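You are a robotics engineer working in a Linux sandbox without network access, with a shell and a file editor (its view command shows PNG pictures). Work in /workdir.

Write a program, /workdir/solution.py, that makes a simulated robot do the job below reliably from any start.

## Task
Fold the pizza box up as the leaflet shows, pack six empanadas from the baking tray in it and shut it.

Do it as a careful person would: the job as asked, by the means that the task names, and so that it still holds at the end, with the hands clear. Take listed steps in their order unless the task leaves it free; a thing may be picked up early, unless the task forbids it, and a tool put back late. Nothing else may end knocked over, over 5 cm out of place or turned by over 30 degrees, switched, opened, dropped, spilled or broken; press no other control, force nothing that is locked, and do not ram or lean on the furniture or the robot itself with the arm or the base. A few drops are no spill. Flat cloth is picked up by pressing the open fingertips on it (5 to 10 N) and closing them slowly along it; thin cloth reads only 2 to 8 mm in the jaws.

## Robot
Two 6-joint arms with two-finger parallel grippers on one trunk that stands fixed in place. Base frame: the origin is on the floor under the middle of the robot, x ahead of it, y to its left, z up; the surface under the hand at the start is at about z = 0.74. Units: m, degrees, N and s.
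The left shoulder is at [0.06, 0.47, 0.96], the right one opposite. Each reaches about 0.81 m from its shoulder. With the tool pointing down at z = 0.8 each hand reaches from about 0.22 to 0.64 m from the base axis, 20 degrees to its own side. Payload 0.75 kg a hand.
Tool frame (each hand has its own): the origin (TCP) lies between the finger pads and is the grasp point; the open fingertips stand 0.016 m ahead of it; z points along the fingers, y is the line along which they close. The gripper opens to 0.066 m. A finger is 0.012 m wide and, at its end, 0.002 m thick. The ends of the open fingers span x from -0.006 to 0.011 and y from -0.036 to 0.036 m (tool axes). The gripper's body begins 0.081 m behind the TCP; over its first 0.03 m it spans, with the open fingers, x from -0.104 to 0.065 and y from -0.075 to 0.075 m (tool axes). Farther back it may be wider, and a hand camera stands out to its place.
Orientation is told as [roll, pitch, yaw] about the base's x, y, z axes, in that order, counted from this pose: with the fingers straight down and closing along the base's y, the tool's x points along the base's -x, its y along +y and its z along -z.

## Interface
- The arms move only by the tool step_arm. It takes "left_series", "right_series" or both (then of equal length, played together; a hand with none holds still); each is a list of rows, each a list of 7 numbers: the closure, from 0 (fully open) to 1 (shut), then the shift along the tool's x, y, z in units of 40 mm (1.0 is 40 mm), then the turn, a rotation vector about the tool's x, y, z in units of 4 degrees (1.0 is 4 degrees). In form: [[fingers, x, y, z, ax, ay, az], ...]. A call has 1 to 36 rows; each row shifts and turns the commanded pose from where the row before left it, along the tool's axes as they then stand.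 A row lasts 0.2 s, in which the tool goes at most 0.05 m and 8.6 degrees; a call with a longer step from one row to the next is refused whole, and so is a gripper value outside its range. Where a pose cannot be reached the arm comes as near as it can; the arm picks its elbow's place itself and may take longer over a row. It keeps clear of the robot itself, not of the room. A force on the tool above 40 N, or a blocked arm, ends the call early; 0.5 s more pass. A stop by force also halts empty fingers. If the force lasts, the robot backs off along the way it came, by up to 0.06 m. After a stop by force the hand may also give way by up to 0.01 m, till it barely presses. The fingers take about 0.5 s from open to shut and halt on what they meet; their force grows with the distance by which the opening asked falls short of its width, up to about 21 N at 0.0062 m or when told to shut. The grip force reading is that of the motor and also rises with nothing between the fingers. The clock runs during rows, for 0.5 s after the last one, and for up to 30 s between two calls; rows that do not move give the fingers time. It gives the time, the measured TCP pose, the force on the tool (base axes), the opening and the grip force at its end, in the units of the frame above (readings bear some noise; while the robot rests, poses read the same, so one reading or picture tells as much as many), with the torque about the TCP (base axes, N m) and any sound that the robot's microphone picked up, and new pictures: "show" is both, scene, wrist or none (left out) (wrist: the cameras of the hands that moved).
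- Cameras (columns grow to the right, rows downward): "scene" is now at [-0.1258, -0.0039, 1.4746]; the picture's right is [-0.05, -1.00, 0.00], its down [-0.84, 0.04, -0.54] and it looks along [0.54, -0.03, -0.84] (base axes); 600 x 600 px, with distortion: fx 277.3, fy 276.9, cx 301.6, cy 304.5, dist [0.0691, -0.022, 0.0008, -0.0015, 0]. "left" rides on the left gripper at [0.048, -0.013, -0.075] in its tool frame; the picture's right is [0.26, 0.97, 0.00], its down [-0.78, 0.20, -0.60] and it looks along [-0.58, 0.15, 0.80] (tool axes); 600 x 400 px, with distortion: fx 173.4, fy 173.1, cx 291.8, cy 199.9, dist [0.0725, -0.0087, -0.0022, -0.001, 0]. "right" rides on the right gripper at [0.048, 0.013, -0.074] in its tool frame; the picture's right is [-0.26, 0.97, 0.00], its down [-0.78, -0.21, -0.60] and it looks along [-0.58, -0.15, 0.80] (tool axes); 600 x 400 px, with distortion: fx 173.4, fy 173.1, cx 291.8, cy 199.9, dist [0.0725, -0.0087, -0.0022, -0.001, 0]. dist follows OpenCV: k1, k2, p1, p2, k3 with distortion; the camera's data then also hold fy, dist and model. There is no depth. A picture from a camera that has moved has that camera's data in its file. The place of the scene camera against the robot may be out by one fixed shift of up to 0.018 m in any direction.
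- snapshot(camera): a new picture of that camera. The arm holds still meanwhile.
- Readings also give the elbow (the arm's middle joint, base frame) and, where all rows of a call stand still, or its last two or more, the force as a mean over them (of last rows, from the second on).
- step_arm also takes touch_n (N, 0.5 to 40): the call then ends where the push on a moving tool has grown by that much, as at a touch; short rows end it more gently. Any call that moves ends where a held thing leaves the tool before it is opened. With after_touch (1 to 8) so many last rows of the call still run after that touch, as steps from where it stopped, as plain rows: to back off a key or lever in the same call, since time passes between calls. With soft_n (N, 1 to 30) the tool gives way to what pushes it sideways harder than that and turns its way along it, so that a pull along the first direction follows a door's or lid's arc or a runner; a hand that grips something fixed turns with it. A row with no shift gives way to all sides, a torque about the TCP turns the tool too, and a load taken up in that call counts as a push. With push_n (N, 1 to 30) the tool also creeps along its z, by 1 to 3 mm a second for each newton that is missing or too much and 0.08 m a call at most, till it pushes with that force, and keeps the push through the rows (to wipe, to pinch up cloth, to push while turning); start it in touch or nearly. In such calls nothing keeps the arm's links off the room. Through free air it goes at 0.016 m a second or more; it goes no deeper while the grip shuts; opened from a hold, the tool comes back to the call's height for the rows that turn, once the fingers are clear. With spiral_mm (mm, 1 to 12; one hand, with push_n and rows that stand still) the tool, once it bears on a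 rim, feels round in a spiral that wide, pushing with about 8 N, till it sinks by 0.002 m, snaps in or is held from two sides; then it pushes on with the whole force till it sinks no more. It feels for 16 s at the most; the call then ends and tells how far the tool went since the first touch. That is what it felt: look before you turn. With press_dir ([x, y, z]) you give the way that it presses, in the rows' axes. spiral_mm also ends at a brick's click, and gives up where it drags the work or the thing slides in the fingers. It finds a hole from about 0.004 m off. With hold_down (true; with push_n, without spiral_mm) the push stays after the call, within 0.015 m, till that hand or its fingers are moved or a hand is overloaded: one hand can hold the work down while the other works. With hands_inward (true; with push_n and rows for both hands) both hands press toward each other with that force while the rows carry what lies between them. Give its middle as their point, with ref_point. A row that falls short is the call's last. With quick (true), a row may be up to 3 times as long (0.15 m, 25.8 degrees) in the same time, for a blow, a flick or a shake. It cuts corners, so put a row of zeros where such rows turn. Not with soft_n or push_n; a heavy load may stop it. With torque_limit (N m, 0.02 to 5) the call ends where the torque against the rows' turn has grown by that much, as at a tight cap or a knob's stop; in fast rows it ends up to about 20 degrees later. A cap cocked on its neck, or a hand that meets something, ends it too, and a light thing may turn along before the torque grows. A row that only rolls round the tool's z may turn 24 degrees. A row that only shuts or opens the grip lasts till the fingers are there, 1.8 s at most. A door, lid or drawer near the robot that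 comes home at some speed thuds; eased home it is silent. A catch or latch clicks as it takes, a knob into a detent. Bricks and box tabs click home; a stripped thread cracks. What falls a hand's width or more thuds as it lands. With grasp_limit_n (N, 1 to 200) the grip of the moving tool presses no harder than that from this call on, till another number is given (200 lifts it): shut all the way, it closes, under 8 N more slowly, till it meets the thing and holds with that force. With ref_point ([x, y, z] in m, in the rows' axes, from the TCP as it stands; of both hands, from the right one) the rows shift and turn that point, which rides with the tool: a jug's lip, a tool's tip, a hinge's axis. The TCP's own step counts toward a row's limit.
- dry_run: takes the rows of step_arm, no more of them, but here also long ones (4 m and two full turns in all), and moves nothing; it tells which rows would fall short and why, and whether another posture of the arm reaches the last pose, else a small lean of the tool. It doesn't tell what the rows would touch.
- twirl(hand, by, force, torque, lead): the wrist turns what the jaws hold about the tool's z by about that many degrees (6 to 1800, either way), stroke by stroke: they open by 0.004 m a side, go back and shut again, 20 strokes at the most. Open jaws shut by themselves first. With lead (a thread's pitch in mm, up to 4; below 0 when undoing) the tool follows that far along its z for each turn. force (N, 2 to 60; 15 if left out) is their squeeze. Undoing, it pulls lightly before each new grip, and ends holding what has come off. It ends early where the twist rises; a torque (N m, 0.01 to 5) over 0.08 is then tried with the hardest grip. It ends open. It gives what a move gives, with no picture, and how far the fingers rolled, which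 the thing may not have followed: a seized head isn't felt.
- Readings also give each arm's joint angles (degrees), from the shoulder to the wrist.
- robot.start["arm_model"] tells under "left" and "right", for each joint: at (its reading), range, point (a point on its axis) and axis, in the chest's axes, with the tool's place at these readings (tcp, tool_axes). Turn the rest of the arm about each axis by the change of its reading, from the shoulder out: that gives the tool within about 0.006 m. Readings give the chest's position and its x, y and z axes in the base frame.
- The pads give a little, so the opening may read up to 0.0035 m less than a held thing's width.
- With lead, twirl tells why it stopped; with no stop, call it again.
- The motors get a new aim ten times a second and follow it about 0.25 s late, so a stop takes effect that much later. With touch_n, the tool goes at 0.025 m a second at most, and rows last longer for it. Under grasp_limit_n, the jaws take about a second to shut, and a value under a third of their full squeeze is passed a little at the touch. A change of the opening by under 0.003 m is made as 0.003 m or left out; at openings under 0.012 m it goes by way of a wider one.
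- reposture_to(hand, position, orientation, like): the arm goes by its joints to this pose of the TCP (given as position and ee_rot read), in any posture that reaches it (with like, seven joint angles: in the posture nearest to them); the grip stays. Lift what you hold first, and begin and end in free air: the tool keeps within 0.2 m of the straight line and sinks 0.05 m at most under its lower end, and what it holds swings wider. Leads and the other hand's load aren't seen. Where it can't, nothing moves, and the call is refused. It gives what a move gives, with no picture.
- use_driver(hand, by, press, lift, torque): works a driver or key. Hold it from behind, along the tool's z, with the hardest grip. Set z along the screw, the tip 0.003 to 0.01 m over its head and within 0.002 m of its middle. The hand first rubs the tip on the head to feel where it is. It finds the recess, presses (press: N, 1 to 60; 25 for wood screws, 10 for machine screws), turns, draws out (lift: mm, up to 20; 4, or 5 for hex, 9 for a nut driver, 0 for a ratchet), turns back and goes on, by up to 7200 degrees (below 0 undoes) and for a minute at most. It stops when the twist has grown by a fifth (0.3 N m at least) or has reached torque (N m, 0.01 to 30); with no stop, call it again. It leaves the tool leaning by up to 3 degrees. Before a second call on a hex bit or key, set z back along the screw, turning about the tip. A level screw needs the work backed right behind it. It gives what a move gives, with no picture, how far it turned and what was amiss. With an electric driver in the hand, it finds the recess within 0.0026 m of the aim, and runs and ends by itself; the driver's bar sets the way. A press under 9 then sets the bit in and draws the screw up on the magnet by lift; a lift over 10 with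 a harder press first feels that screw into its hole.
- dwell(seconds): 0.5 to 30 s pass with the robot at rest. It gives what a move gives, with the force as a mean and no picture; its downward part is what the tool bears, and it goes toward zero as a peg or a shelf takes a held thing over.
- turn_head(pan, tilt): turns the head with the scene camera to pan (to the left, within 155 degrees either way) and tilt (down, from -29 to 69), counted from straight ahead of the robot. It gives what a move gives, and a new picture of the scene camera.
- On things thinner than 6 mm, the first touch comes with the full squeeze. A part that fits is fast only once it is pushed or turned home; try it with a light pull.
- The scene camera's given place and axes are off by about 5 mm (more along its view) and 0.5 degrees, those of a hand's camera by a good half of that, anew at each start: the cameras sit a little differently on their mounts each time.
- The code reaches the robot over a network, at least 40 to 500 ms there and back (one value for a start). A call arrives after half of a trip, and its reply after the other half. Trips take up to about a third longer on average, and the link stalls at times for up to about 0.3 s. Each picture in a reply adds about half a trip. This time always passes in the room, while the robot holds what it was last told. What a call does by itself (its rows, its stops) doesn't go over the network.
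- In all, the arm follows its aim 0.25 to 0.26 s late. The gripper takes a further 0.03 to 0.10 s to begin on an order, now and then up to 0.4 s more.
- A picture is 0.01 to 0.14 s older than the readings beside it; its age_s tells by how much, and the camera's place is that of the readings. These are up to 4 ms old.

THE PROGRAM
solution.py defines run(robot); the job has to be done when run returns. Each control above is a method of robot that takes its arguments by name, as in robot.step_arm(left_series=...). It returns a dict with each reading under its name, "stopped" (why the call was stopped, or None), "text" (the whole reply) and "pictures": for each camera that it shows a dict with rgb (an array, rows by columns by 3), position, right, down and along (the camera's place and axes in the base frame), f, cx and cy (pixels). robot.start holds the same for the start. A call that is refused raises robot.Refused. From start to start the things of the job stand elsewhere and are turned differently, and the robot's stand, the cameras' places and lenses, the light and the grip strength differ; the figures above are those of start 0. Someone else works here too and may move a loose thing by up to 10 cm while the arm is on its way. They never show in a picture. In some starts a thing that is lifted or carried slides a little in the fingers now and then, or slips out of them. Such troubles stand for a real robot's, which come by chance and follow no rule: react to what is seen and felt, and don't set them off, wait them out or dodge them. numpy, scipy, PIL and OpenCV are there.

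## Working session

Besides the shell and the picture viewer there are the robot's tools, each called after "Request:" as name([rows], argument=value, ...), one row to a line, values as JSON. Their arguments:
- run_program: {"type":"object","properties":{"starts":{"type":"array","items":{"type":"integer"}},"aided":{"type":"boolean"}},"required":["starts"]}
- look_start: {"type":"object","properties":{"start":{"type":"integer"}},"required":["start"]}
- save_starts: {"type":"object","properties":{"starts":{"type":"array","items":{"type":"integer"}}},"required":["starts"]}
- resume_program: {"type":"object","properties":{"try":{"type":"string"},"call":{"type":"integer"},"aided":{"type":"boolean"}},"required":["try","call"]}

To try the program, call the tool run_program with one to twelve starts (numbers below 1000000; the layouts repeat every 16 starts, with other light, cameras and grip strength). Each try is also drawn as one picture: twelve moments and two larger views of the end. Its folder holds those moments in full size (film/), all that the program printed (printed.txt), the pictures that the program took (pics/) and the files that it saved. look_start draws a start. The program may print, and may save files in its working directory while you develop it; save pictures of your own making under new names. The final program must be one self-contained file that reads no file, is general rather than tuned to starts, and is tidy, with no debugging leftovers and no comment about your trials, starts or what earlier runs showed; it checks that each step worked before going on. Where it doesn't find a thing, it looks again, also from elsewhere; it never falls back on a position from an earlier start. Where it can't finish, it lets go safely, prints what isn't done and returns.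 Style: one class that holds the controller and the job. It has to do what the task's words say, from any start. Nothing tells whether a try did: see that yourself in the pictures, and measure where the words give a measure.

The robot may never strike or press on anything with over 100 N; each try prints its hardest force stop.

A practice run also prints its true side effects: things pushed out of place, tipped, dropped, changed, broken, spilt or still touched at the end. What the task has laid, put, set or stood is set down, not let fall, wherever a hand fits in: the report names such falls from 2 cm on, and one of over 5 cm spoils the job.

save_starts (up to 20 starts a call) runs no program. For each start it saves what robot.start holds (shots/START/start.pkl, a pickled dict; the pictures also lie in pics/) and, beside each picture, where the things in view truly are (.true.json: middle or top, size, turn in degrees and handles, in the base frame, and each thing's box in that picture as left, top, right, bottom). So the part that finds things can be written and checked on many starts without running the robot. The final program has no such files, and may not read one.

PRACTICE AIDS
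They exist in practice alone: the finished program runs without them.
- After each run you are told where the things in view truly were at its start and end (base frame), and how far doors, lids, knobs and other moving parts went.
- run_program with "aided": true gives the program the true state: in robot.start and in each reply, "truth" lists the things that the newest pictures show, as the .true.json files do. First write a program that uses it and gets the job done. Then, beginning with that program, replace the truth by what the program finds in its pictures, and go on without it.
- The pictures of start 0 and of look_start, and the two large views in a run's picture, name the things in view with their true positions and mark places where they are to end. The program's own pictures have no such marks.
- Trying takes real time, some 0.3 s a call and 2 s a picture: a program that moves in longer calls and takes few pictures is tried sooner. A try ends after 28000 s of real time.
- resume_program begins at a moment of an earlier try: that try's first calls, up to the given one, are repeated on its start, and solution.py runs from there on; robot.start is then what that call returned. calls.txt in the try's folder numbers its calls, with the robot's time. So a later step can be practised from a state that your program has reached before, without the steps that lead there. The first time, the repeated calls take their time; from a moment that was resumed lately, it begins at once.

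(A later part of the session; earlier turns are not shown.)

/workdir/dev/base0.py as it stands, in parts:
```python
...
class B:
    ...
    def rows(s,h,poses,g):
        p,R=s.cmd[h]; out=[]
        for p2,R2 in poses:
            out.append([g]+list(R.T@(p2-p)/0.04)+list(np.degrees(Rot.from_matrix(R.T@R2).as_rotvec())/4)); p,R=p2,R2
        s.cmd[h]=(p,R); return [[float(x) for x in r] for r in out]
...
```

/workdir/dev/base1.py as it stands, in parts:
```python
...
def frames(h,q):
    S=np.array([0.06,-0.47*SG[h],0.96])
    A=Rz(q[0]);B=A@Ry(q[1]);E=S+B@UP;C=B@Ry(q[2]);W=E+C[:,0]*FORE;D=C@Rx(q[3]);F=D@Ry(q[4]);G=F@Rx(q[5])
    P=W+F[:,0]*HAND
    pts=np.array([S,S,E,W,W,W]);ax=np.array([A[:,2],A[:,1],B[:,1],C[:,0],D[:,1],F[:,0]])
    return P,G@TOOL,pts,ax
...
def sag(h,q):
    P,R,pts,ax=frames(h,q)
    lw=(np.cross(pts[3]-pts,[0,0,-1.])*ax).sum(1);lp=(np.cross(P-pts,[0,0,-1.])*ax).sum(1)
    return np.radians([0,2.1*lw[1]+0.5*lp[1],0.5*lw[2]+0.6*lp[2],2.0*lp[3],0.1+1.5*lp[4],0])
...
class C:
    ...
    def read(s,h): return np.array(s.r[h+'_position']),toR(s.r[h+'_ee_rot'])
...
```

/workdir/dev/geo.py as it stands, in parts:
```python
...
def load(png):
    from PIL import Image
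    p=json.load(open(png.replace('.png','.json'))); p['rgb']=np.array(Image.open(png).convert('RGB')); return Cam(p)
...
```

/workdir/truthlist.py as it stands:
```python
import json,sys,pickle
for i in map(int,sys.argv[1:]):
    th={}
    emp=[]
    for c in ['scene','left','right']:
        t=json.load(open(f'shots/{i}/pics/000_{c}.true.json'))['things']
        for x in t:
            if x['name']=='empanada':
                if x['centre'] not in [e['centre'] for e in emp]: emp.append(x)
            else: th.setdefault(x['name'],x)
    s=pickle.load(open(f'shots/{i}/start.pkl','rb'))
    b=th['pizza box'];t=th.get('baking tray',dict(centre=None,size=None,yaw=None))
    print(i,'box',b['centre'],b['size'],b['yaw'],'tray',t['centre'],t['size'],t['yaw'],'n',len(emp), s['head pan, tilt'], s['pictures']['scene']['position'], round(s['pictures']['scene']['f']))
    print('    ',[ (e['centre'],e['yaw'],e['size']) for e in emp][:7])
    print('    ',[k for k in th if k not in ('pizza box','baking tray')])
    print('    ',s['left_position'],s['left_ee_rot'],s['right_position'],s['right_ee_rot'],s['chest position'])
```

```bash
cd /workdir; cat > dev/fitk.py <<'E'
import sys,pickle,numpy as np
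exec(open('dev/base1.py').read())
D=pickle.load(open('runs/025_start0/stiff.pkl','rb'))
np.set_printoptions(precision=2,suppress=True,linewidth=200)
h='right';rows=[]
for i,d in enumerate(D):
    q=d['q'];P,R,pts,ax=frames(h,q)
    J=np.c_[np.cross(ax,P-pts),ax]
    tau=J@np.r_[d['F'],d['T']]
    e=np.degrees(q-d['qc']-sag(h,q))
    if i and D[i-1]['tag'][0]==d['tag'][0] and d['tag'][0] in(1,2):
        rows.append((tau,e,np.degrees(q-D[i-1]['q']),np.degrees(d['qc']-D[i-1]['qc']),d['tag']))
for j in range(6):
    print('joint',j)
    for r in rows: print('  ',r[4],'tau %.2f e %.2f dq %.2f dqc %.2f'%(r[0][j],r[1][j],r[2][j],r[3][j])) if j in (1,4) else None
    tau,e,dq,dc=[np.array([r[k][j] for r in rows]) for k in range(4)]
    for nm,M in (('tau',[tau]),('tau,dq',[tau,np.tanh(dq/0.1)]),('tau,dc',[tau,np.tanh(dc/0.4)]),('all',[tau,np.tanh(dq/0.1),np.tanh(dc/0.4)])):
        M=np.array(M+[np.ones(len(e))]).T;c=np.linalg.lstsq(M,e,rcond=None)[0]
        print('   ',nm,c,'rms',np.std(M@c-e).round(3))
E
python3 dev/fitk.py
```

```text
joint 0
    tau [ 0.64 -0.38] rms 0.183
    tau,dq [ 0.58 -0.08 -0.36] rms 0.178
    tau,dc [ 0.48 -0.23 -0.36] rms 0.139
    all [ 0.49  0.04 -0.25 -0.37] rms 0.138
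joint 1
   (1, 'air') tau -1.19 e -1.35 dq 1.45 dqc 1.38
   (1, 'dn') tau -1.29 e -1.39 dq 0.61 dqc 0.65
   (1, 'dn') tau -1.88 e -1.59 dq 0.31 dqc 0.51
   (1, 'dn') tau -4.59 e -2.22 dq 0.06 dqc 0.69
   (1, 'w') tau -2.76 e -0.81 dq -0.04 dqc -1.45
   (1, 'w') tau -1.28 e -0.57 dq -0.31 dqc -0.54
   (1, 'w') tau 0.51 e -1.54 dq 0.17 dqc 1.13
   (1, 'w') tau -1.26 e -1.53 dq 1.08 dqc 1.06
   (1, 'w') tau -0.26 e -0.12 dq -1.12 dqc -2.52
   (1, 'w') tau -2.29 e -2.12 dq 1.54 dqc 3.51
   (1, 'w') tau -0.19 e -0.09 dq -1.57 dqc -3.58
   (1, 'w') tau -1.98 e -1.82 dq 0.68 dqc 2.40
   (1, 'w') tau -0.34 e -0.22 dq -0.58 dqc -2.16
   (1, 'w') tau -0.48 e -1.42 dq 1.16 dqc 2.34
   (1, 'air') tau 1.80 e 0.04 dq -11.69 dqc -13.14
   (2, 'air') tau -2.53 e -0.61 dq 1.12 dqc 1.21
   (2, 'dn') tau -4.93 e -1.29 dq 0.03 dqc 0.71
   (2, 'dn') tau -7.64 e -1.91 dq -0.02 dqc 0.60
   (2, 'dn') tau -9.88 e -2.71 dq 0.01 dqc 0.81
   (2, 'w') tau -4.63 e -0.64 dq -0.41 dqc -2.48
   (2, 'w') tau -7.82 e -2.33 dq 0.81 dqc 2.49
   (2, 'w') tau -7.62 e -2.47 dq 0.22 dqc 0.35
   (2, 'w') tau -6.32 e -0.82 dq -0.32 dqc -1.97
   (2, 'w') tau -7.42 e -1.46 dq -0.40 dqc 0.24
   (2, 'w') tau -6.53 e -0.87 dq -0.53 dqc -1.11
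   (2, 'w') tau -6.25 e -1.90 dq 1.21 dqc 2.23
   (2, 'w') tau -7.19 e -2.08 dq 0.42 dqc 0.60
   (2, 'w') tau -6.41 e -1.07 dq -1.66 dqc -2.65
   (2, 'w') tau -7.00 e -2.57 dq 0.67 dqc 2.16
   (2, 'air') tau 2.64 e 0.62 dq -8.66 dqc -11.84
    tau [ 0.17 -0.68] rms 0.618
    tau,dq [ 0.16 -0.59 -0.68] rms 0.31
    tau,dc [ 0.12 -0.59 -0.71] rms 0.322
    all [ 0.14 -0.35 -0.27 -0.7 ] rms 0.294
joint 2
    tau [ 0.2  -0.11] rms 0.28
    tau,dq [ 0.18 -0.06 -0.1 ] rms 0.279
    tau,dc [ 0.17 -0.12 -0.11] rms 0.278
    all [ 0.17 -0.01 -0.11 -0.11] rms 0.278
joint 3
    tau [-0.49 -0.3 ] rms 0.429
    tau,dq [-0.66  0.11 -0.3 ] rms 0.42
    tau,dc [-0.63  0.09 -0.29] rms 0.425
    all [-0.63  0.18 -0.09 -0.3 ] rms 0.419
joint 4
   (1, 'air') tau 0.16 e -0.23 dq -1.33 dqc -1.41
   (1, 'dn') tau -0.05 e -0.12 dq -0.53 dqc -0.64
   (1, 'dn') tau 0.46 e -0.15 dq -0.53 dqc -0.50
   (1, 'dn') tau 2.25 e 0.51 dq 0.01 dqc -0.65
   (1, 'w') tau -0.11 e 1.09 dq -0.12 dqc -0.69
   (1, 'w') tau -1.68 e -0.79 dq -1.06 dqc 0.81
   (1, 'w') tau 1.71 e -0.33 dq 1.22 dqc 0.76
   (1, 'w') tau 2.80 e 0.37 dq 1.50 dqc 0.80
   (1, 'w') tau -1.72 e 0.00 dq -2.95 dqc -2.59
   (1, 'w') tau 2.94 e 0.31 dq 4.65 dqc 4.36
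   (1, 'w') tau -1.81 e -0.09 dq -3.77 dqc -3.38
   (1, 'w') tau 3.64 e 1.08 dq 1.62 dqc 0.45
   (1, 'w') tau -1.40 e -0.15 dq -1.65 dqc -0.43
   (1, 'w') tau 2.34 e 0.28 dq 2.71 dqc 2.29
   (1, 'air') tau -0.18 e -0.43 dq 10.81 dqc 11.51
   (2, 'air') tau -0.41 e 0.01 dq -1.25 dqc -1.23
   (2, 'dn') tau 1.04 e 0.73 dq 0.01 dqc -0.70
   (2, 'dn') tau 2.38 e 1.18 dq -0.12 dqc -0.57
   (2, 'dn') tau 3.79 e 1.91 dq -0.01 dqc -0.75
   (2, 'w') tau -0.11 e 1.31 dq -1.02 dqc -0.42
   (2, 'w') tau 4.14 e 1.46 dq 2.07 dqc 1.92
   (2, 'w') tau 5.13 e 1.53 dq 0.62 dqc 0.56
   (2, 'w') tau 1.00 e 1.81 dq -0.91 dqc -1.20
   (2, 'w') tau 2.31 e 2.16 dq -1.24 dqc -1.59
   (2, 'w') tau 0.50 e 1.60 dq -1.34 dqc -0.79
   (2, 'w') tau 3.69 e 0.96 dq 3.12 dqc 3.77
   (2, 'w') tau 5.88 e 2.35 dq 1.04 dqc -0.34
   (2, 'w') tau 1.52 e 1.81 dq -4.33 dqc -3.81
   (2, 'w') tau 5.35 e 1.26 dq 2.03 dqc 2.59
   (2, 'air') tau 0.24 e -0.72 dq 10.12 dqc 12.09
    tau [0.27 0.28] rms 0.689
    tau,dq [ 0.48 -0.73 -0.11] rms 0.48
    tau,dc [ 0.36 -0.56  0.04] rms 0.493
    all [ 0.45 -0.45 -0.27 -0.08] rms 0.461
joint 5
    tau [2.89 0.16] rms 0.344
    tau,dq [2.92 0.01 0.16] rms 0.343
    tau,dc [ 2.56 -0.11  0.18] rms 0.336
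    all [ 2.49  0.41 -0.51  0.22] rms 0.3
```

```bash
cd /workdir; python3 - <<'E'
from PIL import Image
import glob
ims=[Image.open(f'shots/{i}/pics/000_scene.png').crop((60,110,560,400)) for i in (0,1,3,7,5,9,12,14)]
W=Image.new('RGB',(1000,290*4))
for k,im in enumerate(ims): W.paste(im,((k%2)*500,(k//2)*290))
W.save('pics/a.png')
E
python3 truthlist.py 0 1 3 7 | cut -c1-150 | grep -v empanada | head -60
```

```text
0 box [0.43, -0.1, 0.741] [0.213, 0.223, 0.003] -180.0 tray [0.5, 0.292, 0.746] [0.17, 0.27, 0.012] -75.0 n 6 [-2.8, 57.4] [-0.1258 -0.0039  1.4746] 2
     [([0.49, 0.329, 0.757], -161.0, [0.069, 0.038, 0.027]), ([0.427, 0.233, 0.757], 10.0, [0.069, 0.038, 0.027]), ([0.407, 0.307, 0.757], 21.0, [0.06
     ['pizza box inside', 'pizza box right side', 'pizza box right front ear', 'pizza box front wall', 'pizza box wall top', 'pizza box inner wall', '
     [0.3644, 0.3078, 0.9948] [0.5, 0.9, -0.1] [0.348, -0.0503, 1.0171] [-1.1, 0.8, 0.4] [-0.0001, -0.0, 0.9599]
1 box [0.304, -0.234, 0.741] [0.213, 0.223, 0.003] 135.0 tray None None None n 6 [-3.0, 54.0] [-0.1214 -0.0045  1.4794] 245
     [([0.584, 0.068, 0.757], 51.0, [0.069, 0.038, 0.027]), ([0.588, 0.183, 0.757], -138.0, [0.069, 0.038, 0.027]), ([0.47, 0.058, 0.757], 44.0, [0.06
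     ['pizza box inside', 'pizza box front wall', 'pizza box wall top', 'pizza box inner wall', 'pizza box left front ear', 'pizza box right front ear
     [0.3338, 0.7084, 1.0504] [-0.9, 1.1, 0.1] [0.3779, -0.1767, 0.9688] [-0.9, 0.9, 0.2] [-0.0, -0.0001, 0.9601]
3 box [0.38, -0.05, 0.741] [0.213, 0.223, 0.003] -180.0 tray [0.419, 0.282, 0.746] [0.17, 0.27, 0.012] 85.0 n 6 [0.5, 47.2] [-1.1290e-01  8.0000e-04  
     [([0.501, 0.237, 0.757], -179.0, [0.069, 0.038, 0.026]), ([0.416, 0.245, 0.757], -1.0, [0.069, 0.038, 0.027]), ([0.337, 0.328, 0.757], -8.0, [0.0
     ['pizza box inside', 'pizza box right side', 'pizza box right front ear', 'pizza box front wall', 'pizza box wall top', 'pizza box right back ear
     [0.4055, 0.4155, 0.9887] [0.1, 1.2, 0.0] [0.2876, -0.0144, 1.0559] [-1.2, 0.6, 0.4] [0.0, -0.0, 0.9599]
7 box [0.38, -0.15, 0.741] [0.213, 0.223, 0.003] -180.0 tray [0.408, 0.253, 0.746] [0.17, 0.27, 0.012] 78.0 n 6 [7.2, 62.2] [-0.1334  0.0094  1.468 ] 
     [([0.4, 0.216, 0.757], -8.0, [0.069, 0.038, 0.027]), ([0.485, 0.199, 0.757], 174.0, [0.069, 0.038, 0.026]), ([0.5, 0.273, 0.757], 163.0, [0.069, 
     ['pizza box inside', 'pizza box front wall', 'pizza box wall top', 'pizza box inner wall', 'pizza box right front ear', 'pizza box right side', '
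     [0.3788, 0.3126, 1.0092] [0.5, 1.0, -0.2] [0.348, -0.0496, 0.9936] [-1.1, 0.9, 0.5] [-0.0002, -0.0001, 0.9599]
```

View /workdir/pics/a.png

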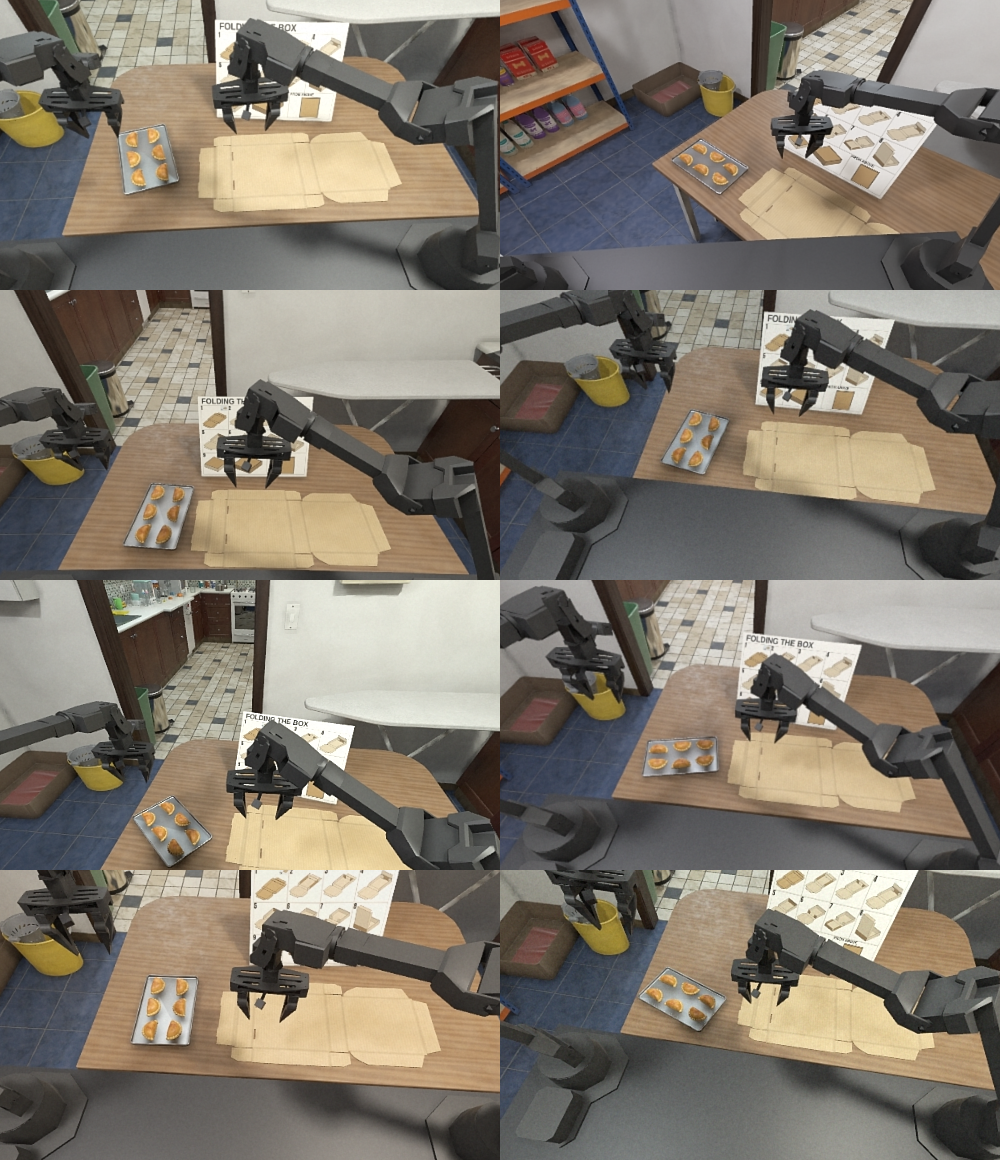

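```bash
cd /workdir; cat > dev/core.py <<'E'
import re
import cv2
import numpy as np
from scipy.spatial.transform import Rotation as Rot

X, Y, Z = np.eye(3)
DOWN = np.diag([-1.0, 1.0, -1.0])
SIDE = {'left': -1, 'right': 1}
UPPER = np.array([0.06, 0.0, 0.3])
FORE, HAND = 0.3, 0.1996
FLANGE = np.array([[0, 0, 1], [0, 1, 0], [-1, 0, 0.0]])
GIVE = np.radians([0.5, 0.27, 0.22, 0.5, 0.42, 2.0])
PLAY = np.radians([0.24, 0.2, 0.34, 0.16, 0.15, 0.2])
WIDE = 0.066
TABLE = 0.74
CARD = 0.003


def unit(v):
    v = np.array(v, float)
    return v / np.linalg.norm(v)


def rot(axis, deg):
    return Rot.from_rotvec(unit(axis) * np.radians(deg)).as_matrix()


def spin(k, a):
    c, s = np.cos(a), np.sin(a)
    M = np.eye(3)
    i, j = (k + 1) % 3, (k + 2) % 3
    M[i, i] = M[j, j] = c
    M[j, i], M[i, j] = s, -s
    return M


def shoulder(h):
    return np.array([0.06, -0.47 * SIDE[h], 0.96])


def frames(h, q):
    S = shoulder(h)
    A = spin(2, q[0])
    B = A @ spin(1, q[1])
    C = B @ spin(1, q[2])
    D = C @ spin(0, q[3])
    F = D @ spin(1, q[4])
    E = S + B @ UPPER
    W = E + C[:, 0] * FORE
    axes = np.array([A[:, 2], A[:, 1], B[:, 1], C[:, 0], D[:, 1], F[:, 0]])
    return W + F[:, 0] * HAND, F @ spin(0, q[5]) @ FLANGE, np.array([S, S, E, W, W, W]), axes


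def fk(h, q):
    return frames(h, q)[:2]


def ik(h, p, R):
    d = p - R[:, 2] * HAND - shoulder(h)
    r, far, a = np.hypot(d[0], d[1]), np.linalg.norm(d), np.linalg.norm(UPPER)
    if far > a + FORE - 1e-4:
        return None
    rise = np.arctan2(d[2], r) + np.arccos((a * a + far * far - FORE ** 2) / (2 * a * far))
    q0, q1 = np.arctan2(d[1], d[0]), np.arctan2(UPPER[2], UPPER[0]) - rise
    q2 = -np.arctan2(d[2] - a * np.sin(rise), r - a * np.cos(rise)) - q1
    M = (spin(2, q0) @ spin(1, q1 + q2)).T @ R @ FLANGE.T
    return np.array([q0, q1, q2, np.arctan2(M[1, 0], -M[2, 0]), np.arccos(np.clip(M[0, 0], -1, 1)),
                     np.arctan2(M[0, 1], M[0, 2])])


def yielding(h, q, load=None):
    """How far the joints give way under the arm's weight and a load (force, tool point)."""
    P, R, pts, axes = frames(h, q)
    lever = lambda at, force: (np.cross(at - pts, force) * axes).sum(1)
    w, p = lever(pts[3], -Z), lever(P, -Z)
    give = np.radians([0, 2.1 * w[1] + 0.5 * p[1], 0.5 * w[2] + 0.6 * p[2], 2 * p[3], 0.1 + 1.5 * p[4], 0])
    return give if load is None else give + GIVE * lever(P + R @ load[1], load[0])


def between(a, b, step, turn, n=1):
    rv = Rot.from_matrix(a[1].T @ b[1]).as_rotvec()
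    n = int(np.ceil(max(n, np.linalg.norm(b[0] - a[0]) / step, np.degrees(np.linalg.norm(rv)) / turn) - 1e-6))
    return [(a[0] + (b[0] - a[0]) * t, a[1] @ Rot.from_rotvec(rv * t).as_matrix()) for t in np.arange(1, n + 1) / n]


def tip(side=0, width=0.0):
    """The end of one finger's pad (side 1 or -1) or the point between them, in the tool frame."""
    return np.array([0.0025, side * width / 2, 0.016])


def at(point, R, t=tip()):
    """The pose that puts the tool point t at this place."""
    return np.array(point, float) - R @ t, R


def tool(z, y):
    z = unit(z)
    y = unit(y - z * (y @ z))
    return np.c_[np.cross(y, z), y, z]


class GiveUp(Exception):
    pass


class Job:
    def __init__(self, robot):
        self.robot, self.now = robot, robot.start
        self.off = {h: np.zeros(6) for h in SIDE}
        self.jaws = {h: self.now[h + '_opening'] for h in SIDE}
        self.cmd = {h: self.read(h) for h in SIDE}
        self.aim, self.way, self.bias, self.load = {}, {}, {}, {}
        for h in SIDE:
            self.resync(h)

    # ---- arms
    def read(self, h):
        return (np.array(self.now[h + '_position']),
                Rot.from_euler('xyz', self.now[h + '_ee_rot'], degrees=True).as_matrix() @ DOWN)

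    def joints(self, h):
        a, s = np.radians(self.now[h + '_joint angles']), SIDE[h]
        q = ik(h, *self.read(h))
        if q is None:
            q = np.array([s * a[0], a[1], a[3] - np.pi / 2, s * a[4], a[5], s * a[6]])
        return q + self.off[h]

    def pose(self, h):
        return fk(h, self.joints(h))

    def point(self, h, t):
        p, R = self.pose(h)
        return p + R @ t

    def width(self, h):
        return self.now[h + '_opening']

    def force(self, h):
        return np.array(self.now[h + '_wrist_force'])

    def resync(self, h):
        q = self.joints(h)
        give, asked = yielding(h, q), ik(h, *self.cmd[h])
        self.aim[h], self.bias[h], self.load[h] = fk(h, q), np.zeros(6), (np.zeros(3), tip())
        self.way[h] = np.zeros(6) if asked is None else np.clip(
            (asked + self.off[h] + give - q) / (PLAY + 0.4 * abs(give)), -1, 1)

    def reposture(self, h, p, R):
        q, s = ik(h, np.array(p, float), R) - self.off[h], SIDE[h]
        p, R = fk(h, q)
        like = np.degrees([s * q[0], q[1], 0, q[2] + np.pi / 2, s * q[3], q[4], s * q[5]])
        self.now = self.robot.reposture_to(hand=h, position=p.tolist(), like=like.tolist(),
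                                           orientation=Rot.from_matrix(R @ DOWN).as_euler('xyz', degrees=True).tolist())
        self.cmd[h] = p, R
        self.resync(h)

    def lay(self, h, poses, jaws=None, load=None, step=0.025, turn=6, rows=1):
        """Commanded poses and openings that bring the soft arm through the poses, bearing the load at the last."""
        path, last = [], self.aim[h]
        jaws = np.broadcast_to(self.jaws[h] if jaws is None else jaws, len(poses))
        ramp, width = np.ndim(jaws.base) > 0, self.jaws[h]
        for pose, w in zip(poses, jaws):
            part = between(last, pose, step, turn, rows)
            path += zip(part, np.linspace(width if ramp else w, w, len(part) + 1)[1:])
            last, width = pose, w
        load, old = load or (np.zeros(3), self.load[h][1]), self.load[h]
        plan, q0, cmd = [], ik(h, *self.aim[h]), self.cmd[h]
        for i, (pose, w) in enumerate(path):
            q, f = ik(h, *pose), (i + 1) / len(path)
            if q is None:
                raise GiveUp('a place is out of reach')
            self.way[h], q0 = np.clip(self.way[h] + (q - q0) / np.radians(0.25), -1, 1), q
            give = yielding(h, q, (old[0] + (load[0] - old[0]) * f, old[1] + (load[1] - old[1]) * f))
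            nxt = fk(h, q - self.off[h] - give + (PLAY + 0.4 * abs(give)) * self.way[h] + self.bias[h])
            plan += [(c, w) for c in between(cmd, nxt, 0.048, 8.4)]
            cmd = nxt
        self.aim[h], self.load[h] = last, load
        return plan

    def play(self, plans, **options):
        n = max(map(len, plans.values()))
        for i in range(0, n, 36):
            series, past = {}, {}
            for h, plan in plans.items():
                (p, R), rows = self.cmd[h], []
                past[h] = [(self.cmd[h], self.jaws[h])] + (plan + [plan[-1]] * n)[i:min(n, i + 36)]
                for (p2, R2), w in past[h][1:]:
                    turn = np.degrees(Rot.from_matrix(R.T @ R2).as_rotvec())
                    rows.append(np.r_[np.clip(1 - w / WIDE, 0, 1), R.T @ (p2 - p) / 0.04, turn / 4].tolist())
                    p, R = p2, R2
                series[h + '_series'], (self.cmd[h], self.jaws[h]) = rows, past[h][-1]
            self.now = self.robot.step_arm(**series, **options)
            why = self.now['stopped']
            if why:
                row = re.search(r'row (\d+)', why)
                for h in plans:
                    k = min(int(row[1]), len(past[h]) - 1) if row else 1
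                    (a, _), (b, R) = past[h][k - 1][0], past[h][k][0]
                    along = (self.read(h)[0] - a) @ (b - a) / max((b - a) @ (b - a), 1e-12)
                    self.cmd[h] = self.read(h) if 'measured one' in why or not row else (a + (b - a) * along, R)
                    self.jaws[h] = past[h][k][1]
                    self.resync(h)
                return False
        return True

    def go(self, h, *poses, jaws=None, load=None, step=0.025, turn=6, rows=1, **options):
        return self.play({h: self.lay(h, poses, jaws, load, step, turn, rows)}, **options)

    def grip(self, h, width, **options):
        return self.play({h: [(self.cmd[h], width)]}, **options)

    def settle(self, h, within=0.001, tries=3):
        """Takes out what the joints' friction has left between the pose aimed at and the one read."""
        for _ in range(tries):
            if np.linalg.norm(self.aim[h][0] - self.pose(h)[0]) < within:
                return
            error = ik(h, *self.aim[h]) - self.joints(h)
            large = abs(error) > np.radians([0.08, 0.08, 0.1, 0.2, 0.2, 0.4])
            self.bias[h] += np.where(large, 0.8 * error, 0)
            self.way[h] = np.where(large, np.sign(error), self.way[h])
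            self.go(h, self.aim[h], load=self.load[h])
E
cat > dev/dbg.py <<'E'

import pickle
OFF0={'left':np.radians([-1.5,-0.3,0.5,2.6,-2.95,-0.95]),'right':np.radians([1.31,-0.35,1.09,-3.25,-2.41,-1.85])}
class Dev(Job):
    seen={}
    def __init__(s,robot,off=OFF0):
        Job.__init__(s,robot)
        if off:
            s.off={h:off[h].copy() for h in off}
            for h in SIDE: s.resync(h)
    def play(s,plans,**k):
        ok=Job.play(s,plans,**k)
        ex=[l for l in s.now['text'].split('\n') if not l.startswith(('time','left_','right_','chest','head','stops so far','left joints','right joints'))]
        if ex: print('  >>',[e[:110] for e in ex])
        return ok
    def snap(s,*cams):
        for c in cams:
            r=s.robot.snapshot(camera=c)
            for x in r.get('truth',[]): s.seen[x['name']]=x
    def ang(s,n): return s.seen['pizza box '+n]['now']
    def box(s):
        t=s.seen['pizza box']; return np.array(t['centre'])*[1,1,0]+Z*TABLE,rot(Z,t['yaw']+180)
    def show(s,tag,h,side=0,cam=()):
        t=tip(side,s.width(h)); s.snap(*cam)
        a=' '.join(k[10:].replace('right ','R').replace('left ','L').replace(' ','')+'=%.1f'%v['now'] for k,v in s.seen.items() if abs(v.get('now',0))>0.6) if cam else ''
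        bx=s.seen.get('pizza box',{}) if cam else {}
        f=lambda v:'(%s)'%' '.join('%.0f'%x for x in v)
        print(tag,h[0],'tip(%.1f %.1f %.1f)'%tuple(s.point(h,t)*1000),'err',f((s.point(h,t)-s.aim[h][0]-s.aim[h][1]@t)*1000),'F',f(s.force(h)),'w%.1f/%.0f g%.0f'%(s.width(h)*1000,s.jaws[h]*1000,s.now[h+'_grip_force']),a,*([f(np.array(bx['centre'][:2])*1000),bx['yaw'],bx['tilt'] or ''] if bx else []))
E
cat > dev/t.py <<'E'
def bear(s,h,P,R,side,w,F,jaws=None,**k):
    """one step with the inner tip pressed; returns new P"""
    t=tip(side,w)
    s.go(h,at(P,R,t),jaws=jaws,load=(Z*s.push,t),**k)
    s.push=np.clip(s.push+0.6*(F-s.force(h)[2]),0.3*F,1.8*F)
    P[2]=s.point(h,t)[2]
def lift(s,h,K,n,L,side,F=22):
    c,B=s.box(); n=B@np.array(n,float); K=c+B@np.array(K,float); ax=np.cross(n,Z)
    RR=lambda a: rot(ax,a)@tool(-Z,-n*side)
    w=WIDE; I,O=tip(side,w),tip(-side,w); E=K+n*(L+0.004)
    s.go(h,at(E+Z*0.08,RR(2),O),at(E+Z*0.014,RR(2),O),jaws=w,grasp_limit_n=200); s.settle(h,tries=2)
    P=E-n*w; s.go(h,at(P+Z*0.001,RR(2),I),load=(Z*4,I),step=0.004); s.show('inner',h,side); zi=s.point(h,I)[2]
    s.go(h,at(E+Z*0.008,RR(-7),O)); s.go(h,at(E-Z*0.002,RR(-7),O),load=(Z*3,O),step=0.004); s.show('outer',h,-side); zo=s.point(h,O)[2]
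    lev=-np.degrees((zi-zo)/w); E[2]=zo; E=E-n*0.006
    s.go(h,at(E,RR(-7),O),load=(Z*2,O),step=0.003); s.show('slid',h,-side)
    P=E-n*w; P[2]=zi
    s.go(h,at(P,RR(lev),I),load=(Z*6,I*[1,0.3,1]),turn=1.5); s.show('lev %.1f'%lev,h,-side)
    P=s.point(h,I); s.push=F
    for a in (0,0.3):
        bear(s,h,P,RR(lev+a),side,w,F,rows=2); s.show('press %.0f'%s.push,h,-side)
    pre=0.0045; w=s.width(h)
    bear(s,h,P,RR(lev+0.5),side,w-0.001,F,jaws=w-pre-0.002,rows=3); s.show('close %.0f'%s.push,h,-side)
    w0=s.width(h); d=w0-L; last=w0
    for a in (1.5,3,5,8,11,15,20,26,32,39,46):
        al=np.radians(a); wg=d*np.cos(al)+np.sqrt(L*L-(d*np.sin(al))**2); 
        w=s.width(h)+wg-last; last=wg
        bear(s,h,P,RR(lev+a),side,w,F,jaws=w-pre,turn=2); s.show('rot%.0f p%.0f wg%.1f'%(a,s.push,wg*1000),h,-side,[h] if a in(5,11,20,32,46) else [])
        if s.width(h)<w-0.003 : break
    w=s.width(h); R=s.aim[h][1]
    s.go(h,at(P+Z*0.004,R,tip(side,w)),rows=2); s.go(h,at(P+Z*0.006,R,tip(side,WIDE)),jaws=WIDE)
    p,R=s.aim[h]; s.go(h,(p-R[:,2]*0.07,R)); s.show('up',h,-1,[h,'scene'])
def run(robot):
    s=Dev(robot); h='right'
    s.reposture('left',[0.33,0.45,0.98],DOWN)
    s.reposture(h,[0.33,-0.3,0.9],rot(Z,90)@DOWN)
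    s.show('start',h,1,['right','scene'])
    lift(s,h,[-0.101,-0.25,0],-X,0.042,-1)
    lift(s,h,[-0.1065,-0.05,0],-X,0.0495,-1)
E
cat > mk.sh <<'E'
#!/bin/bash
cd /workdir; cat "$@" > solution.py; python3 -m py_compile solution.py
E
chmod +x mk.sh; ./mk.sh dev/core.py dev/dbg.py dev/t.py; python3 - <<'E'
exec(open('/workdir/dev/core.py').read())
print(tool(-Z,X*-1), rot(Z,90)@DOWN, np.degrees(ik('right',np.array([0.3,-0.3,0.8]),rot(Z,90)@DOWN)))
print(np.ndim(np.broadcast_to(0.1,3).base),np.ndim(np.broadcast_to([0.1,0.2],2).base))
E
```

```text
[[ 0. -1. -0.]
 [-1.  0. -0.]
 [ 0.  0. -1.]] [[-2.22044605e-16 -1.00000000e+00  0.00000000e+00]
 [-1.00000000e+00  2.22044605e-16  0.00000000e+00]
 [ 0.00000000e+00  0.00000000e+00 -1.00000000e+00]] [ 35.31121344  11.34140836  42.67076214   0.          35.9878295
 -54.68878656]
0 1
```

Request:
run_program(starts=[0], aided=true)

```text
start 0: the program ran to its end; ended at 62 s after 48 calls; force stops 0; side effects: none; picture: runs/026_start0/film.png
truly, at the start (base frame, m): pizza box middle [0.43, -0.1, 0.741], turned -180.0 degrees; empanada middle [0.49, 0.329, 0.757], turned -161.0 degrees; pizza box inside top [0.43, -0.102, 0.743], turned -180.0 degrees; empanada middle [0.427, 0.233, 0.757], turned 10.0 degrees; empanada middle [0.407, 0.307, 0.757], turned 21.0 degrees; empanada middle [0.51, 0.255, 0.757], turned 18.0 degrees; empanada middle [0.593, 0.277, 0.757], turned -168.0 degrees; empanada middle [0.574, 0.351, 0.757], turned 8.0 degrees; pizza box right side middle [0.299, -0.1, 0.741], turned to 0.0 degrees (shut 90.0, open 0.0); baking tray middle [0.5, 0.292, 0.746], turned -75.0 degrees; pizza box right front ear middle [0.299, 0.037, 0.741], turned to -0.0 degrees (shut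 90.0, open 0.0); pizza box front wall middle [0.43, 0.036, 0.741], turned to -0.0 degrees (shut 90.0, open 0.0); pizza box wall top middle [0.43, 0.064, 0.741], turned to 0.0 degrees (shut 90.0, open 0.0); pizza box inner wall middle [0.43, 0.091, 0.741], turned to 0.0 degrees (shut 90.0, open 0.0); pizza box right back ear middle [0.299, -0.236, 0.741], turned to 0.0 degrees (shut 90.0, open 0.0); pizza box back wall middle [0.43, -0.237, 0.741], turned to -0.0 degrees (shut 90.0, open 0.0)
truly, at the end (base frame, m): pizza box middle [0.432, -0.101, 0.741], turned 180.0 degrees; empanada middle [0.49, 0.329, 0.757], turned -161.0 degrees; pizza box inside top [0.432, -0.103, 0.743], turned 180.0 degrees; empanada middle [0.427, 0.233, 0.757], turned 10.0 degrees; empanada middle [0.407, 0.307, 0.757], turned 21.0 degrees; empanada middle [0.51, 0.255, 0.757], turned 18.0 degrees; empanada middle [0.593, 0.277, 0.757], turned -168.0 degrees; empanada middle [0.574, 0.351, 0.757], turned 8.0 degrees; pizza box right side middle [0.3, -0.101, 0.742], turned to 0.1 degrees (shut 90.0, open 0.0); pizza box right back ear middle [0.3, -0.236, 0.742], turned to 0.2 degrees (shut 90.0, open 0.0); pizza box back wall middle [0.431, -0.237, 0.742], turned to 0.1 degrees (shut 90.0, open 0.0); pizza box right front ear middle [0.301, 0.037, 0.742], turned to 0.0 degrees (shut 90.0, open 0.0); pizza box front wall middle [0.432, 0.035, 0.742], turned to 0.1 degrees (shut 90.0, open 0.0); pizza box right lid wing middle [0.31, -0.371, 0.742], turned to 0.1 degrees (shut 90.0, open 0.0); pizza box wall top middle [0.432, 0.063, 0.742], turned to -0.0 degrees (shut 90.0, open 0.0); pizza box left side middle [0.563, -0.101, 0.741], turned to 0.0 degrees (shut 90.0, open 0.0)
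truly, parts that move: pizza box right side turns from 90 (shut) to 0 (open) degrees: 0 at the start, 0 to 10.4 on the way, 0.1 at the end; pizza box right front ear turns from 90 (shut) to 0 (open) degrees: -0 at the start, -0 to -0 on the way, 0 at the end; pizza box front wall turns from 90 (shut) to 0 (open) degrees: -0 at the start, -0 to 0.1 on the way, 0.1 at the end; pizza box wall top turns from 90 (shut) to 0 (open) degrees: 0 at the start, 0 to 0 on the way, -0 at the end; pizza box inner wall turns from 90 (shut) to 0 (open) degrees: 0 at the start, 0 to 0 on the way, 0 at the end; pizza box right back ear turns from 90 (shut) to 0 (open) degrees: 0 at the start, 0 to 0.2 on the way, 0.2 at the end; pizza box back wall turns from 90 (shut) to 0 (open) degrees: -0 at the start, -0.1 to 0.1 on the way, 0.1 at the end; pizza box right lid wing turns from 90 (shut) to 0 (open) degrees: 0 at the start, 0 to 7.8 on the way, 0.1 at the end
start r tip(294.9 -302.2 877.8) err (0 -0 -0) F (7 6 -0) w66.0/66 g0  (430 -100) -180.0 
inner r tip(350.9 -348.8 742.8) err (2 1 2) F (-2 0 9) w65.5/66 g0 
outer r tip(282.5 -350.3 740.3) err (-1 -0 2) F (0 -2 18) w66.0/66 g0 
slid r tip(283.2 -349.9 740.4) err (-6 0 0) F (-7 -0 3) w66.0/66 g0 
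lev -2.1 r tip(287.6 -349.5 740.4) err (-2 1 0) F (-8 -1 9) w65.7/66 g0 
press 18 r tip(288.0 -349.6 740.4) err (0 -1 0) F (-4 -2 29) w65.7/66 g0 
press 16 r tip(287.8 -349.4 740.5) err (0 -0 0) F (-8 -3 25) w65.7/66 g0 
close 16 r tip(288.3 -349.2 741.2) err (-0 -0 0) F (-8 -3 22) w65.0/59 g13 
rot2 p18 wg65.0 r tip(288.1 -349.1 742.0) err (-0 -0 0) F (-6 -2 19) w65.0/60 g13 
rot3 p18 wg65.0 r tip(288.5 -349.2 743.6) err (-0 -0 0) F (-8 -2 22) w64.9/60 g12 
rot5 p17 wg64.9 r tip(288.7 -349.1 745.7) err (0 -0 -0) F (-7 -2 23) w64.7/60 g12 Rlidwing=7.8 (430 -100) -180.0 
rot8 p19 wg64.7 r tip(293.8 -348.8 748.7) err (2 0 -0) F (-4 -2 18) w58.8/60 g0 
up r tip(359.9 -347.8 818.9) err (-1 1 1) F (-1 0 -5) w66.0/66 g0  (430 -100) 180.0 
inner r tip(335.9 -150.9 743.7) err (0 -1 3) F (0 1 14) w65.1/66 g0 
outer r tip(270.5 -150.6 741.4) err (0 -1 3) F (-4 -7 13) w65.8/66 g0 
slid r tip(276.9 -151.5 741.6) err (1 -1 0) F (-6 -6 3) w66.0/66 g0 
lev -2.0 r tip(276.4 -151.5 741.1) err (0 -1 -0) F (-6 -7 8) w65.9/66 g0 
press 19 r tip(276.8 -151.6 741.2) err (0 0 -0) F (-2 -1 28) w65.9/66 g0 
press 18 r tip(276.8 -151.5 741.7) err (0 0 0) F (-7 -6 24) w65.7/66 g0 
close 17 r tip(277.8 -151.3 742.2) err (0 0 0) F (-6 -6 23) w64.7/59 g12 
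rot2 p16 wg64.7 r tip(277.8 -151.5 743.2) err (0 0 0) F (-8 -7 23) w64.7/60 g12 
rot3 p17 wg64.7 r tip(278.0 -151.3 744.8) err (0 0 0) F (-8 -7 20) w64.7/60 g12 
rot5 p18 wg64.6 r tip(278.0 -151.2 747.5) err (0 0 0) F (-8 -7 21) w64.6/60 g12 Rside=6.8 (431 -101) 180.0 
rot8 p18 wg64.5 r tip(278.5 -151.1 750.3) err (0 1 -0) F (-8 -6 22) w64.4/60 g11 
rot11 p18 wg64.3 r tip(283.8 -151.1 752.8) err (2 1 -0) F (-5 -4 21) w58.2/60 g0  (430 -101) 180.0 
up r tip(354.8 -153.1 818.8) err (2 -1 0) F (-0 -1 -5) w65.9/66 g0  (432 -101) 180.0
```

```bash
cd /workdir; sed -i 's/pre=0.0045/pre=0.009/; s/side,F=22/side,F=25/' dev/t.py; ./mk.sh dev/core.py dev/dbg.py dev/t.py
```

```text
(no output)
```

Request:
run_program(starts=[0], aided=true)

```text
start 0: the program ran to its end; ended at 73 s after 56 calls; force stops 0; side effects: none; picture: runs/027_start0/film.png
truly, at the start (base frame, m): pizza box middle [0.43, -0.1, 0.741], turned -180.0 degrees; empanada middle [0.49, 0.329, 0.757], turned -161.0 degrees; pizza box inside top [0.43, -0.102, 0.743], turned -180.0 degrees; empanada middle [0.427, 0.233, 0.757], turned 10.0 degrees; empanada middle [0.407, 0.307, 0.757], turned 21.0 degrees; empanada middle [0.51, 0.255, 0.757], turned 18.0 degrees; empanada middle [0.593, 0.277, 0.757], turned -168.0 degrees; empanada middle [0.574, 0.351, 0.757], turned 8.0 degrees; pizza box right side middle [0.299, -0.1, 0.741], turned to 0.0 degrees (shut 90.0, open 0.0); baking tray middle [0.5, 0.292, 0.746], turned -75.0 degrees; pizza box right front ear middle [0.299, 0.037, 0.741], turned to -0.0 degrees (shut 90.0, open 0.0); pizza box front wall middle [0.43, 0.036, 0.741], turned to -0.0 degrees (shut 90.0, open 0.0); pizza box wall top middle [0.43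, 0.064, 0.741], turned to 0.0 degrees (shut 90.0, open 0.0); pizza box inner wall middle [0.43, 0.091, 0.741], turned to 0.0 degrees (shut 90.0, open 0.0); pizza box right back ear middle [0.299, -0.236, 0.741], turned to 0.0 degrees (shut 90.0, open 0.0); pizza box back wall middle [0.43, -0.237, 0.741], turned to -0.0 degrees (shut 90.0, open 0.0)
truly, at the end (base frame, m): pizza box middle [0.428, -0.1, 0.741], turned -180.0 degrees; empanada middle [0.49, 0.329, 0.757], turned -161.0 degrees; pizza box inside top [0.428, -0.102, 0.743], turned -180.0 degrees; empanada middle [0.427, 0.233, 0.757], turned 10.0 degrees; empanada middle [0.407, 0.307, 0.757], turned 21.0 degrees; empanada middle [0.51, 0.255, 0.757], turned 18.0 degrees; empanada middle [0.593, 0.277, 0.757], turned -168.0 degrees; empanada middle [0.574, 0.351, 0.757], turned 8.0 degrees; pizza box right side middle [0.297, -0.101, 0.744], turned to 5.0 degrees (shut 90.0, open 0.0); pizza box right back ear middle [0.298, -0.237, 0.744], turned to 0.2 degrees (shut 90.0, open 0.0); pizza box back wall middle [0.429, -0.236, 0.742], turned to 0.0 degrees (shut 90.0, open 0.0); pizza box right front ear middle [0.296, 0.036, 0.744], turned to 0.0 degrees (shut 90.0, open 0.0); pizza box front wall middle [0.427, 0.036, 0.742], turned to 0.2 degrees (shut 90.0, open 0.0); pizza box right lid wing middle [0.309, -0.372, 0.744], turned to 7.0 degrees (shut 90.0, open 0.0); pizza box left side middle [0.559, -0.099, 0.742], turned to 0.0 degrees (shut 90.0, open 0.0); pizza box wall top middle [0.427, 0.064, 0.742], turned to -0.0 degrees (shut 90.0, open 0.0)
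truly, parts that move: pizza box right side turns from 90 (shut) to 0 (open) degrees: 0 at the start, 0 to 19.6 on the way, 5 at the end; pizza box right front ear turns from 90 (shut) to 0 (open) degrees: -0 at the start, -0 to -0 on the way, 0 at the end; pizza box front wall turns from 90 (shut) to 0 (open) degrees: -0 at the start, -0 to 0.2 on the way, 0.2 at the end; pizza box wall top turns from 90 (shut) to 0 (open) degrees: 0 at the start, 0 to 0 on the way, -0 at the end; pizza box inner wall turns from 90 (shut) to 0 (open) degrees: 0 at the start, 0 to 0 on the way, 0 at the end; pizza box right back ear turns from 90 (shut) to 0 (open) degrees: 0 at the start, 0 to 0.2 on the way, 0.2 at the end; pizza box back wall turns from 90 (shut) to 0 (open) degrees: -0 at the start, -0.1 to 0.1 on the way, 0 at the end; pizza box right lid wing turns from 90 (shut) to 0 (open) degrees: 0 at the start, 0 to 23.5 on the way, 7 at the end
740.3) err (-0 2 2) F (0 -1 18) w66.0/66 g0 
slid r tip(287.2 -348.2 741.0) err (-2 2 1) F (-6 -2 3) w66.0/66 g0 
lev -2.1 r tip(287.3 -348.9 740.5) err (-2 1 0) F (-7 -3 8) w65.8/66 g0 
press 21 r tip(287.8 -349.3 740.2) err (0 -0 -0) F (2 -1 32) w65.7/66 g0 
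press 20 r tip(287.4 -349.1 740.5) err (0 0 -0) F (-6 -4 27) w65.9/66 g0 
close 19 r tip(288.1 -349.0 740.9) err (-0 0 0) F (-8 -4 27) w65.0/55 g21 
rot2 p21 wg65.0 r tip(288.1 -348.7 742.2) err (-1 0 0) F (-8 -3 22) w62.5/56 g13 
rot3 p19 wg65.0 r tip(288.4 -348.7 743.7) err (-2 0 0) F (-10 -4 28) w62.3/53 g21 
rot5 p20 wg64.9 r tip(288.6 -348.6 746.3) err (-2 1 1) F (-8 -4 22) w62.1/53 g20 Rlidwing=8.4 (430 -100) 180.0 
rot8 p19 wg64.7 r tip(289.3 -348.7 749.1) err (-2 1 -0) F (-10 -4 27) w61.7/53 g20 
rot11 p20 wg64.3 r tip(290.0 -348.5 752.6) err (-3 1 1) F (-9 -2 25) w61.4/52 g18 Rlidwing=17.4 (430 -100) 180.0 
rot15 p19 wg63.8 r tip(291.4 -348.2 756.7) err (-3 1 0) F (-9 -3 26) w60.6/52 g18 
rot20 p25 wg62.9 r tip(300.4 -347.9 758.6) err (-1 1 -1) F (-4 -1 15) w49.8/51 g0 Rlidwing=7.0 (428 -100) 180.0 
up r tip(373.8 -347.7 815.2) err (-1 2 1) F (-1 -0 -4) w65.8/66 g0 Rlidwing=7.0 (428 -100) 180.0 
inner r tip(335.6 -150.1 743.7) err (2 -0 3) F (-3 -4 8) w65.3/66 g0 
outer r tip(267.4 -153.1 741.3) err (-1 -3 3) F (-0 -2 12) w65.8/66 g0 
slid r tip(274.2 -151.8 741.7) err (0 -2 0) F (-5 -7 3) w65.8/66 g0 
lev -2.1 r tip(273.9 -151.7 741.3) err (-0 -2 0) F (-6 -6 7) w65.7/66 g0 
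press 24 r tip(274.3 -151.9 741.3) err (0 -0 -0) F (2 5 26) w65.7/66 g0 
press 24 r tip(273.9 -152.0 741.7) err (0 -0 0) F (-4 -4 26) w66.0/66 g0 
close 23 r tip(275.0 -152.0 741.5) err (-0 -0 -0) F (-5 -4 27) w64.4/55 g20 
rot2 p20 wg64.4 r tip(275.1 -151.8 743.1) err (-0 -0 0) F (-8 -7 28) w64.2/55 g19 
rot3 p19 wg64.4 r tip(275.4 -151.8 744.8) err (-0 -0 0) F (-6 -5 27) w64.1/55 g19 
rot5 p20 wg64.3 r tip(275.5 -151.5 746.8) err (-0 0 0) F (-6 -5 24) w64.0/55 g18 Rlidwing=7.0 Rside=6.4 (428 -100) 180.0 
rot8 p21 wg64.2 r tip(275.8 -151.3 750.1) err (-0 0 -0) F (-5 -6 23) w63.7/55 g18 
rot11 p21 wg64.0 r tip(276.6 -151.2 753.5) err (-0 0 -0) F (-7 -5 25) w63.3/55 g17 Rlidwing=7.0 Rside=14.3 (429 -100) 180.0 
rot15 p21 wg63.7 r tip(277.9 -151.3 758.0) err (-0 0 0) F (-7 -6 26) w62.8/54 g16 
rot20 p23 wg63.2 r tip(285.7 -150.6 760.6) err (1 1 -1) F (-4 -2 21) w52.5/53 g0 Rlidwing=7.0 Rside=5.0 (427 -99) -180.0 
up r tip(361.0 -153.7 814.8) err (-0 -2 -0) F (-1 -0 -6) w65.7/66 g0 Rlidwing=7.0 Rside=5.0 (428 -100) -180.0
```

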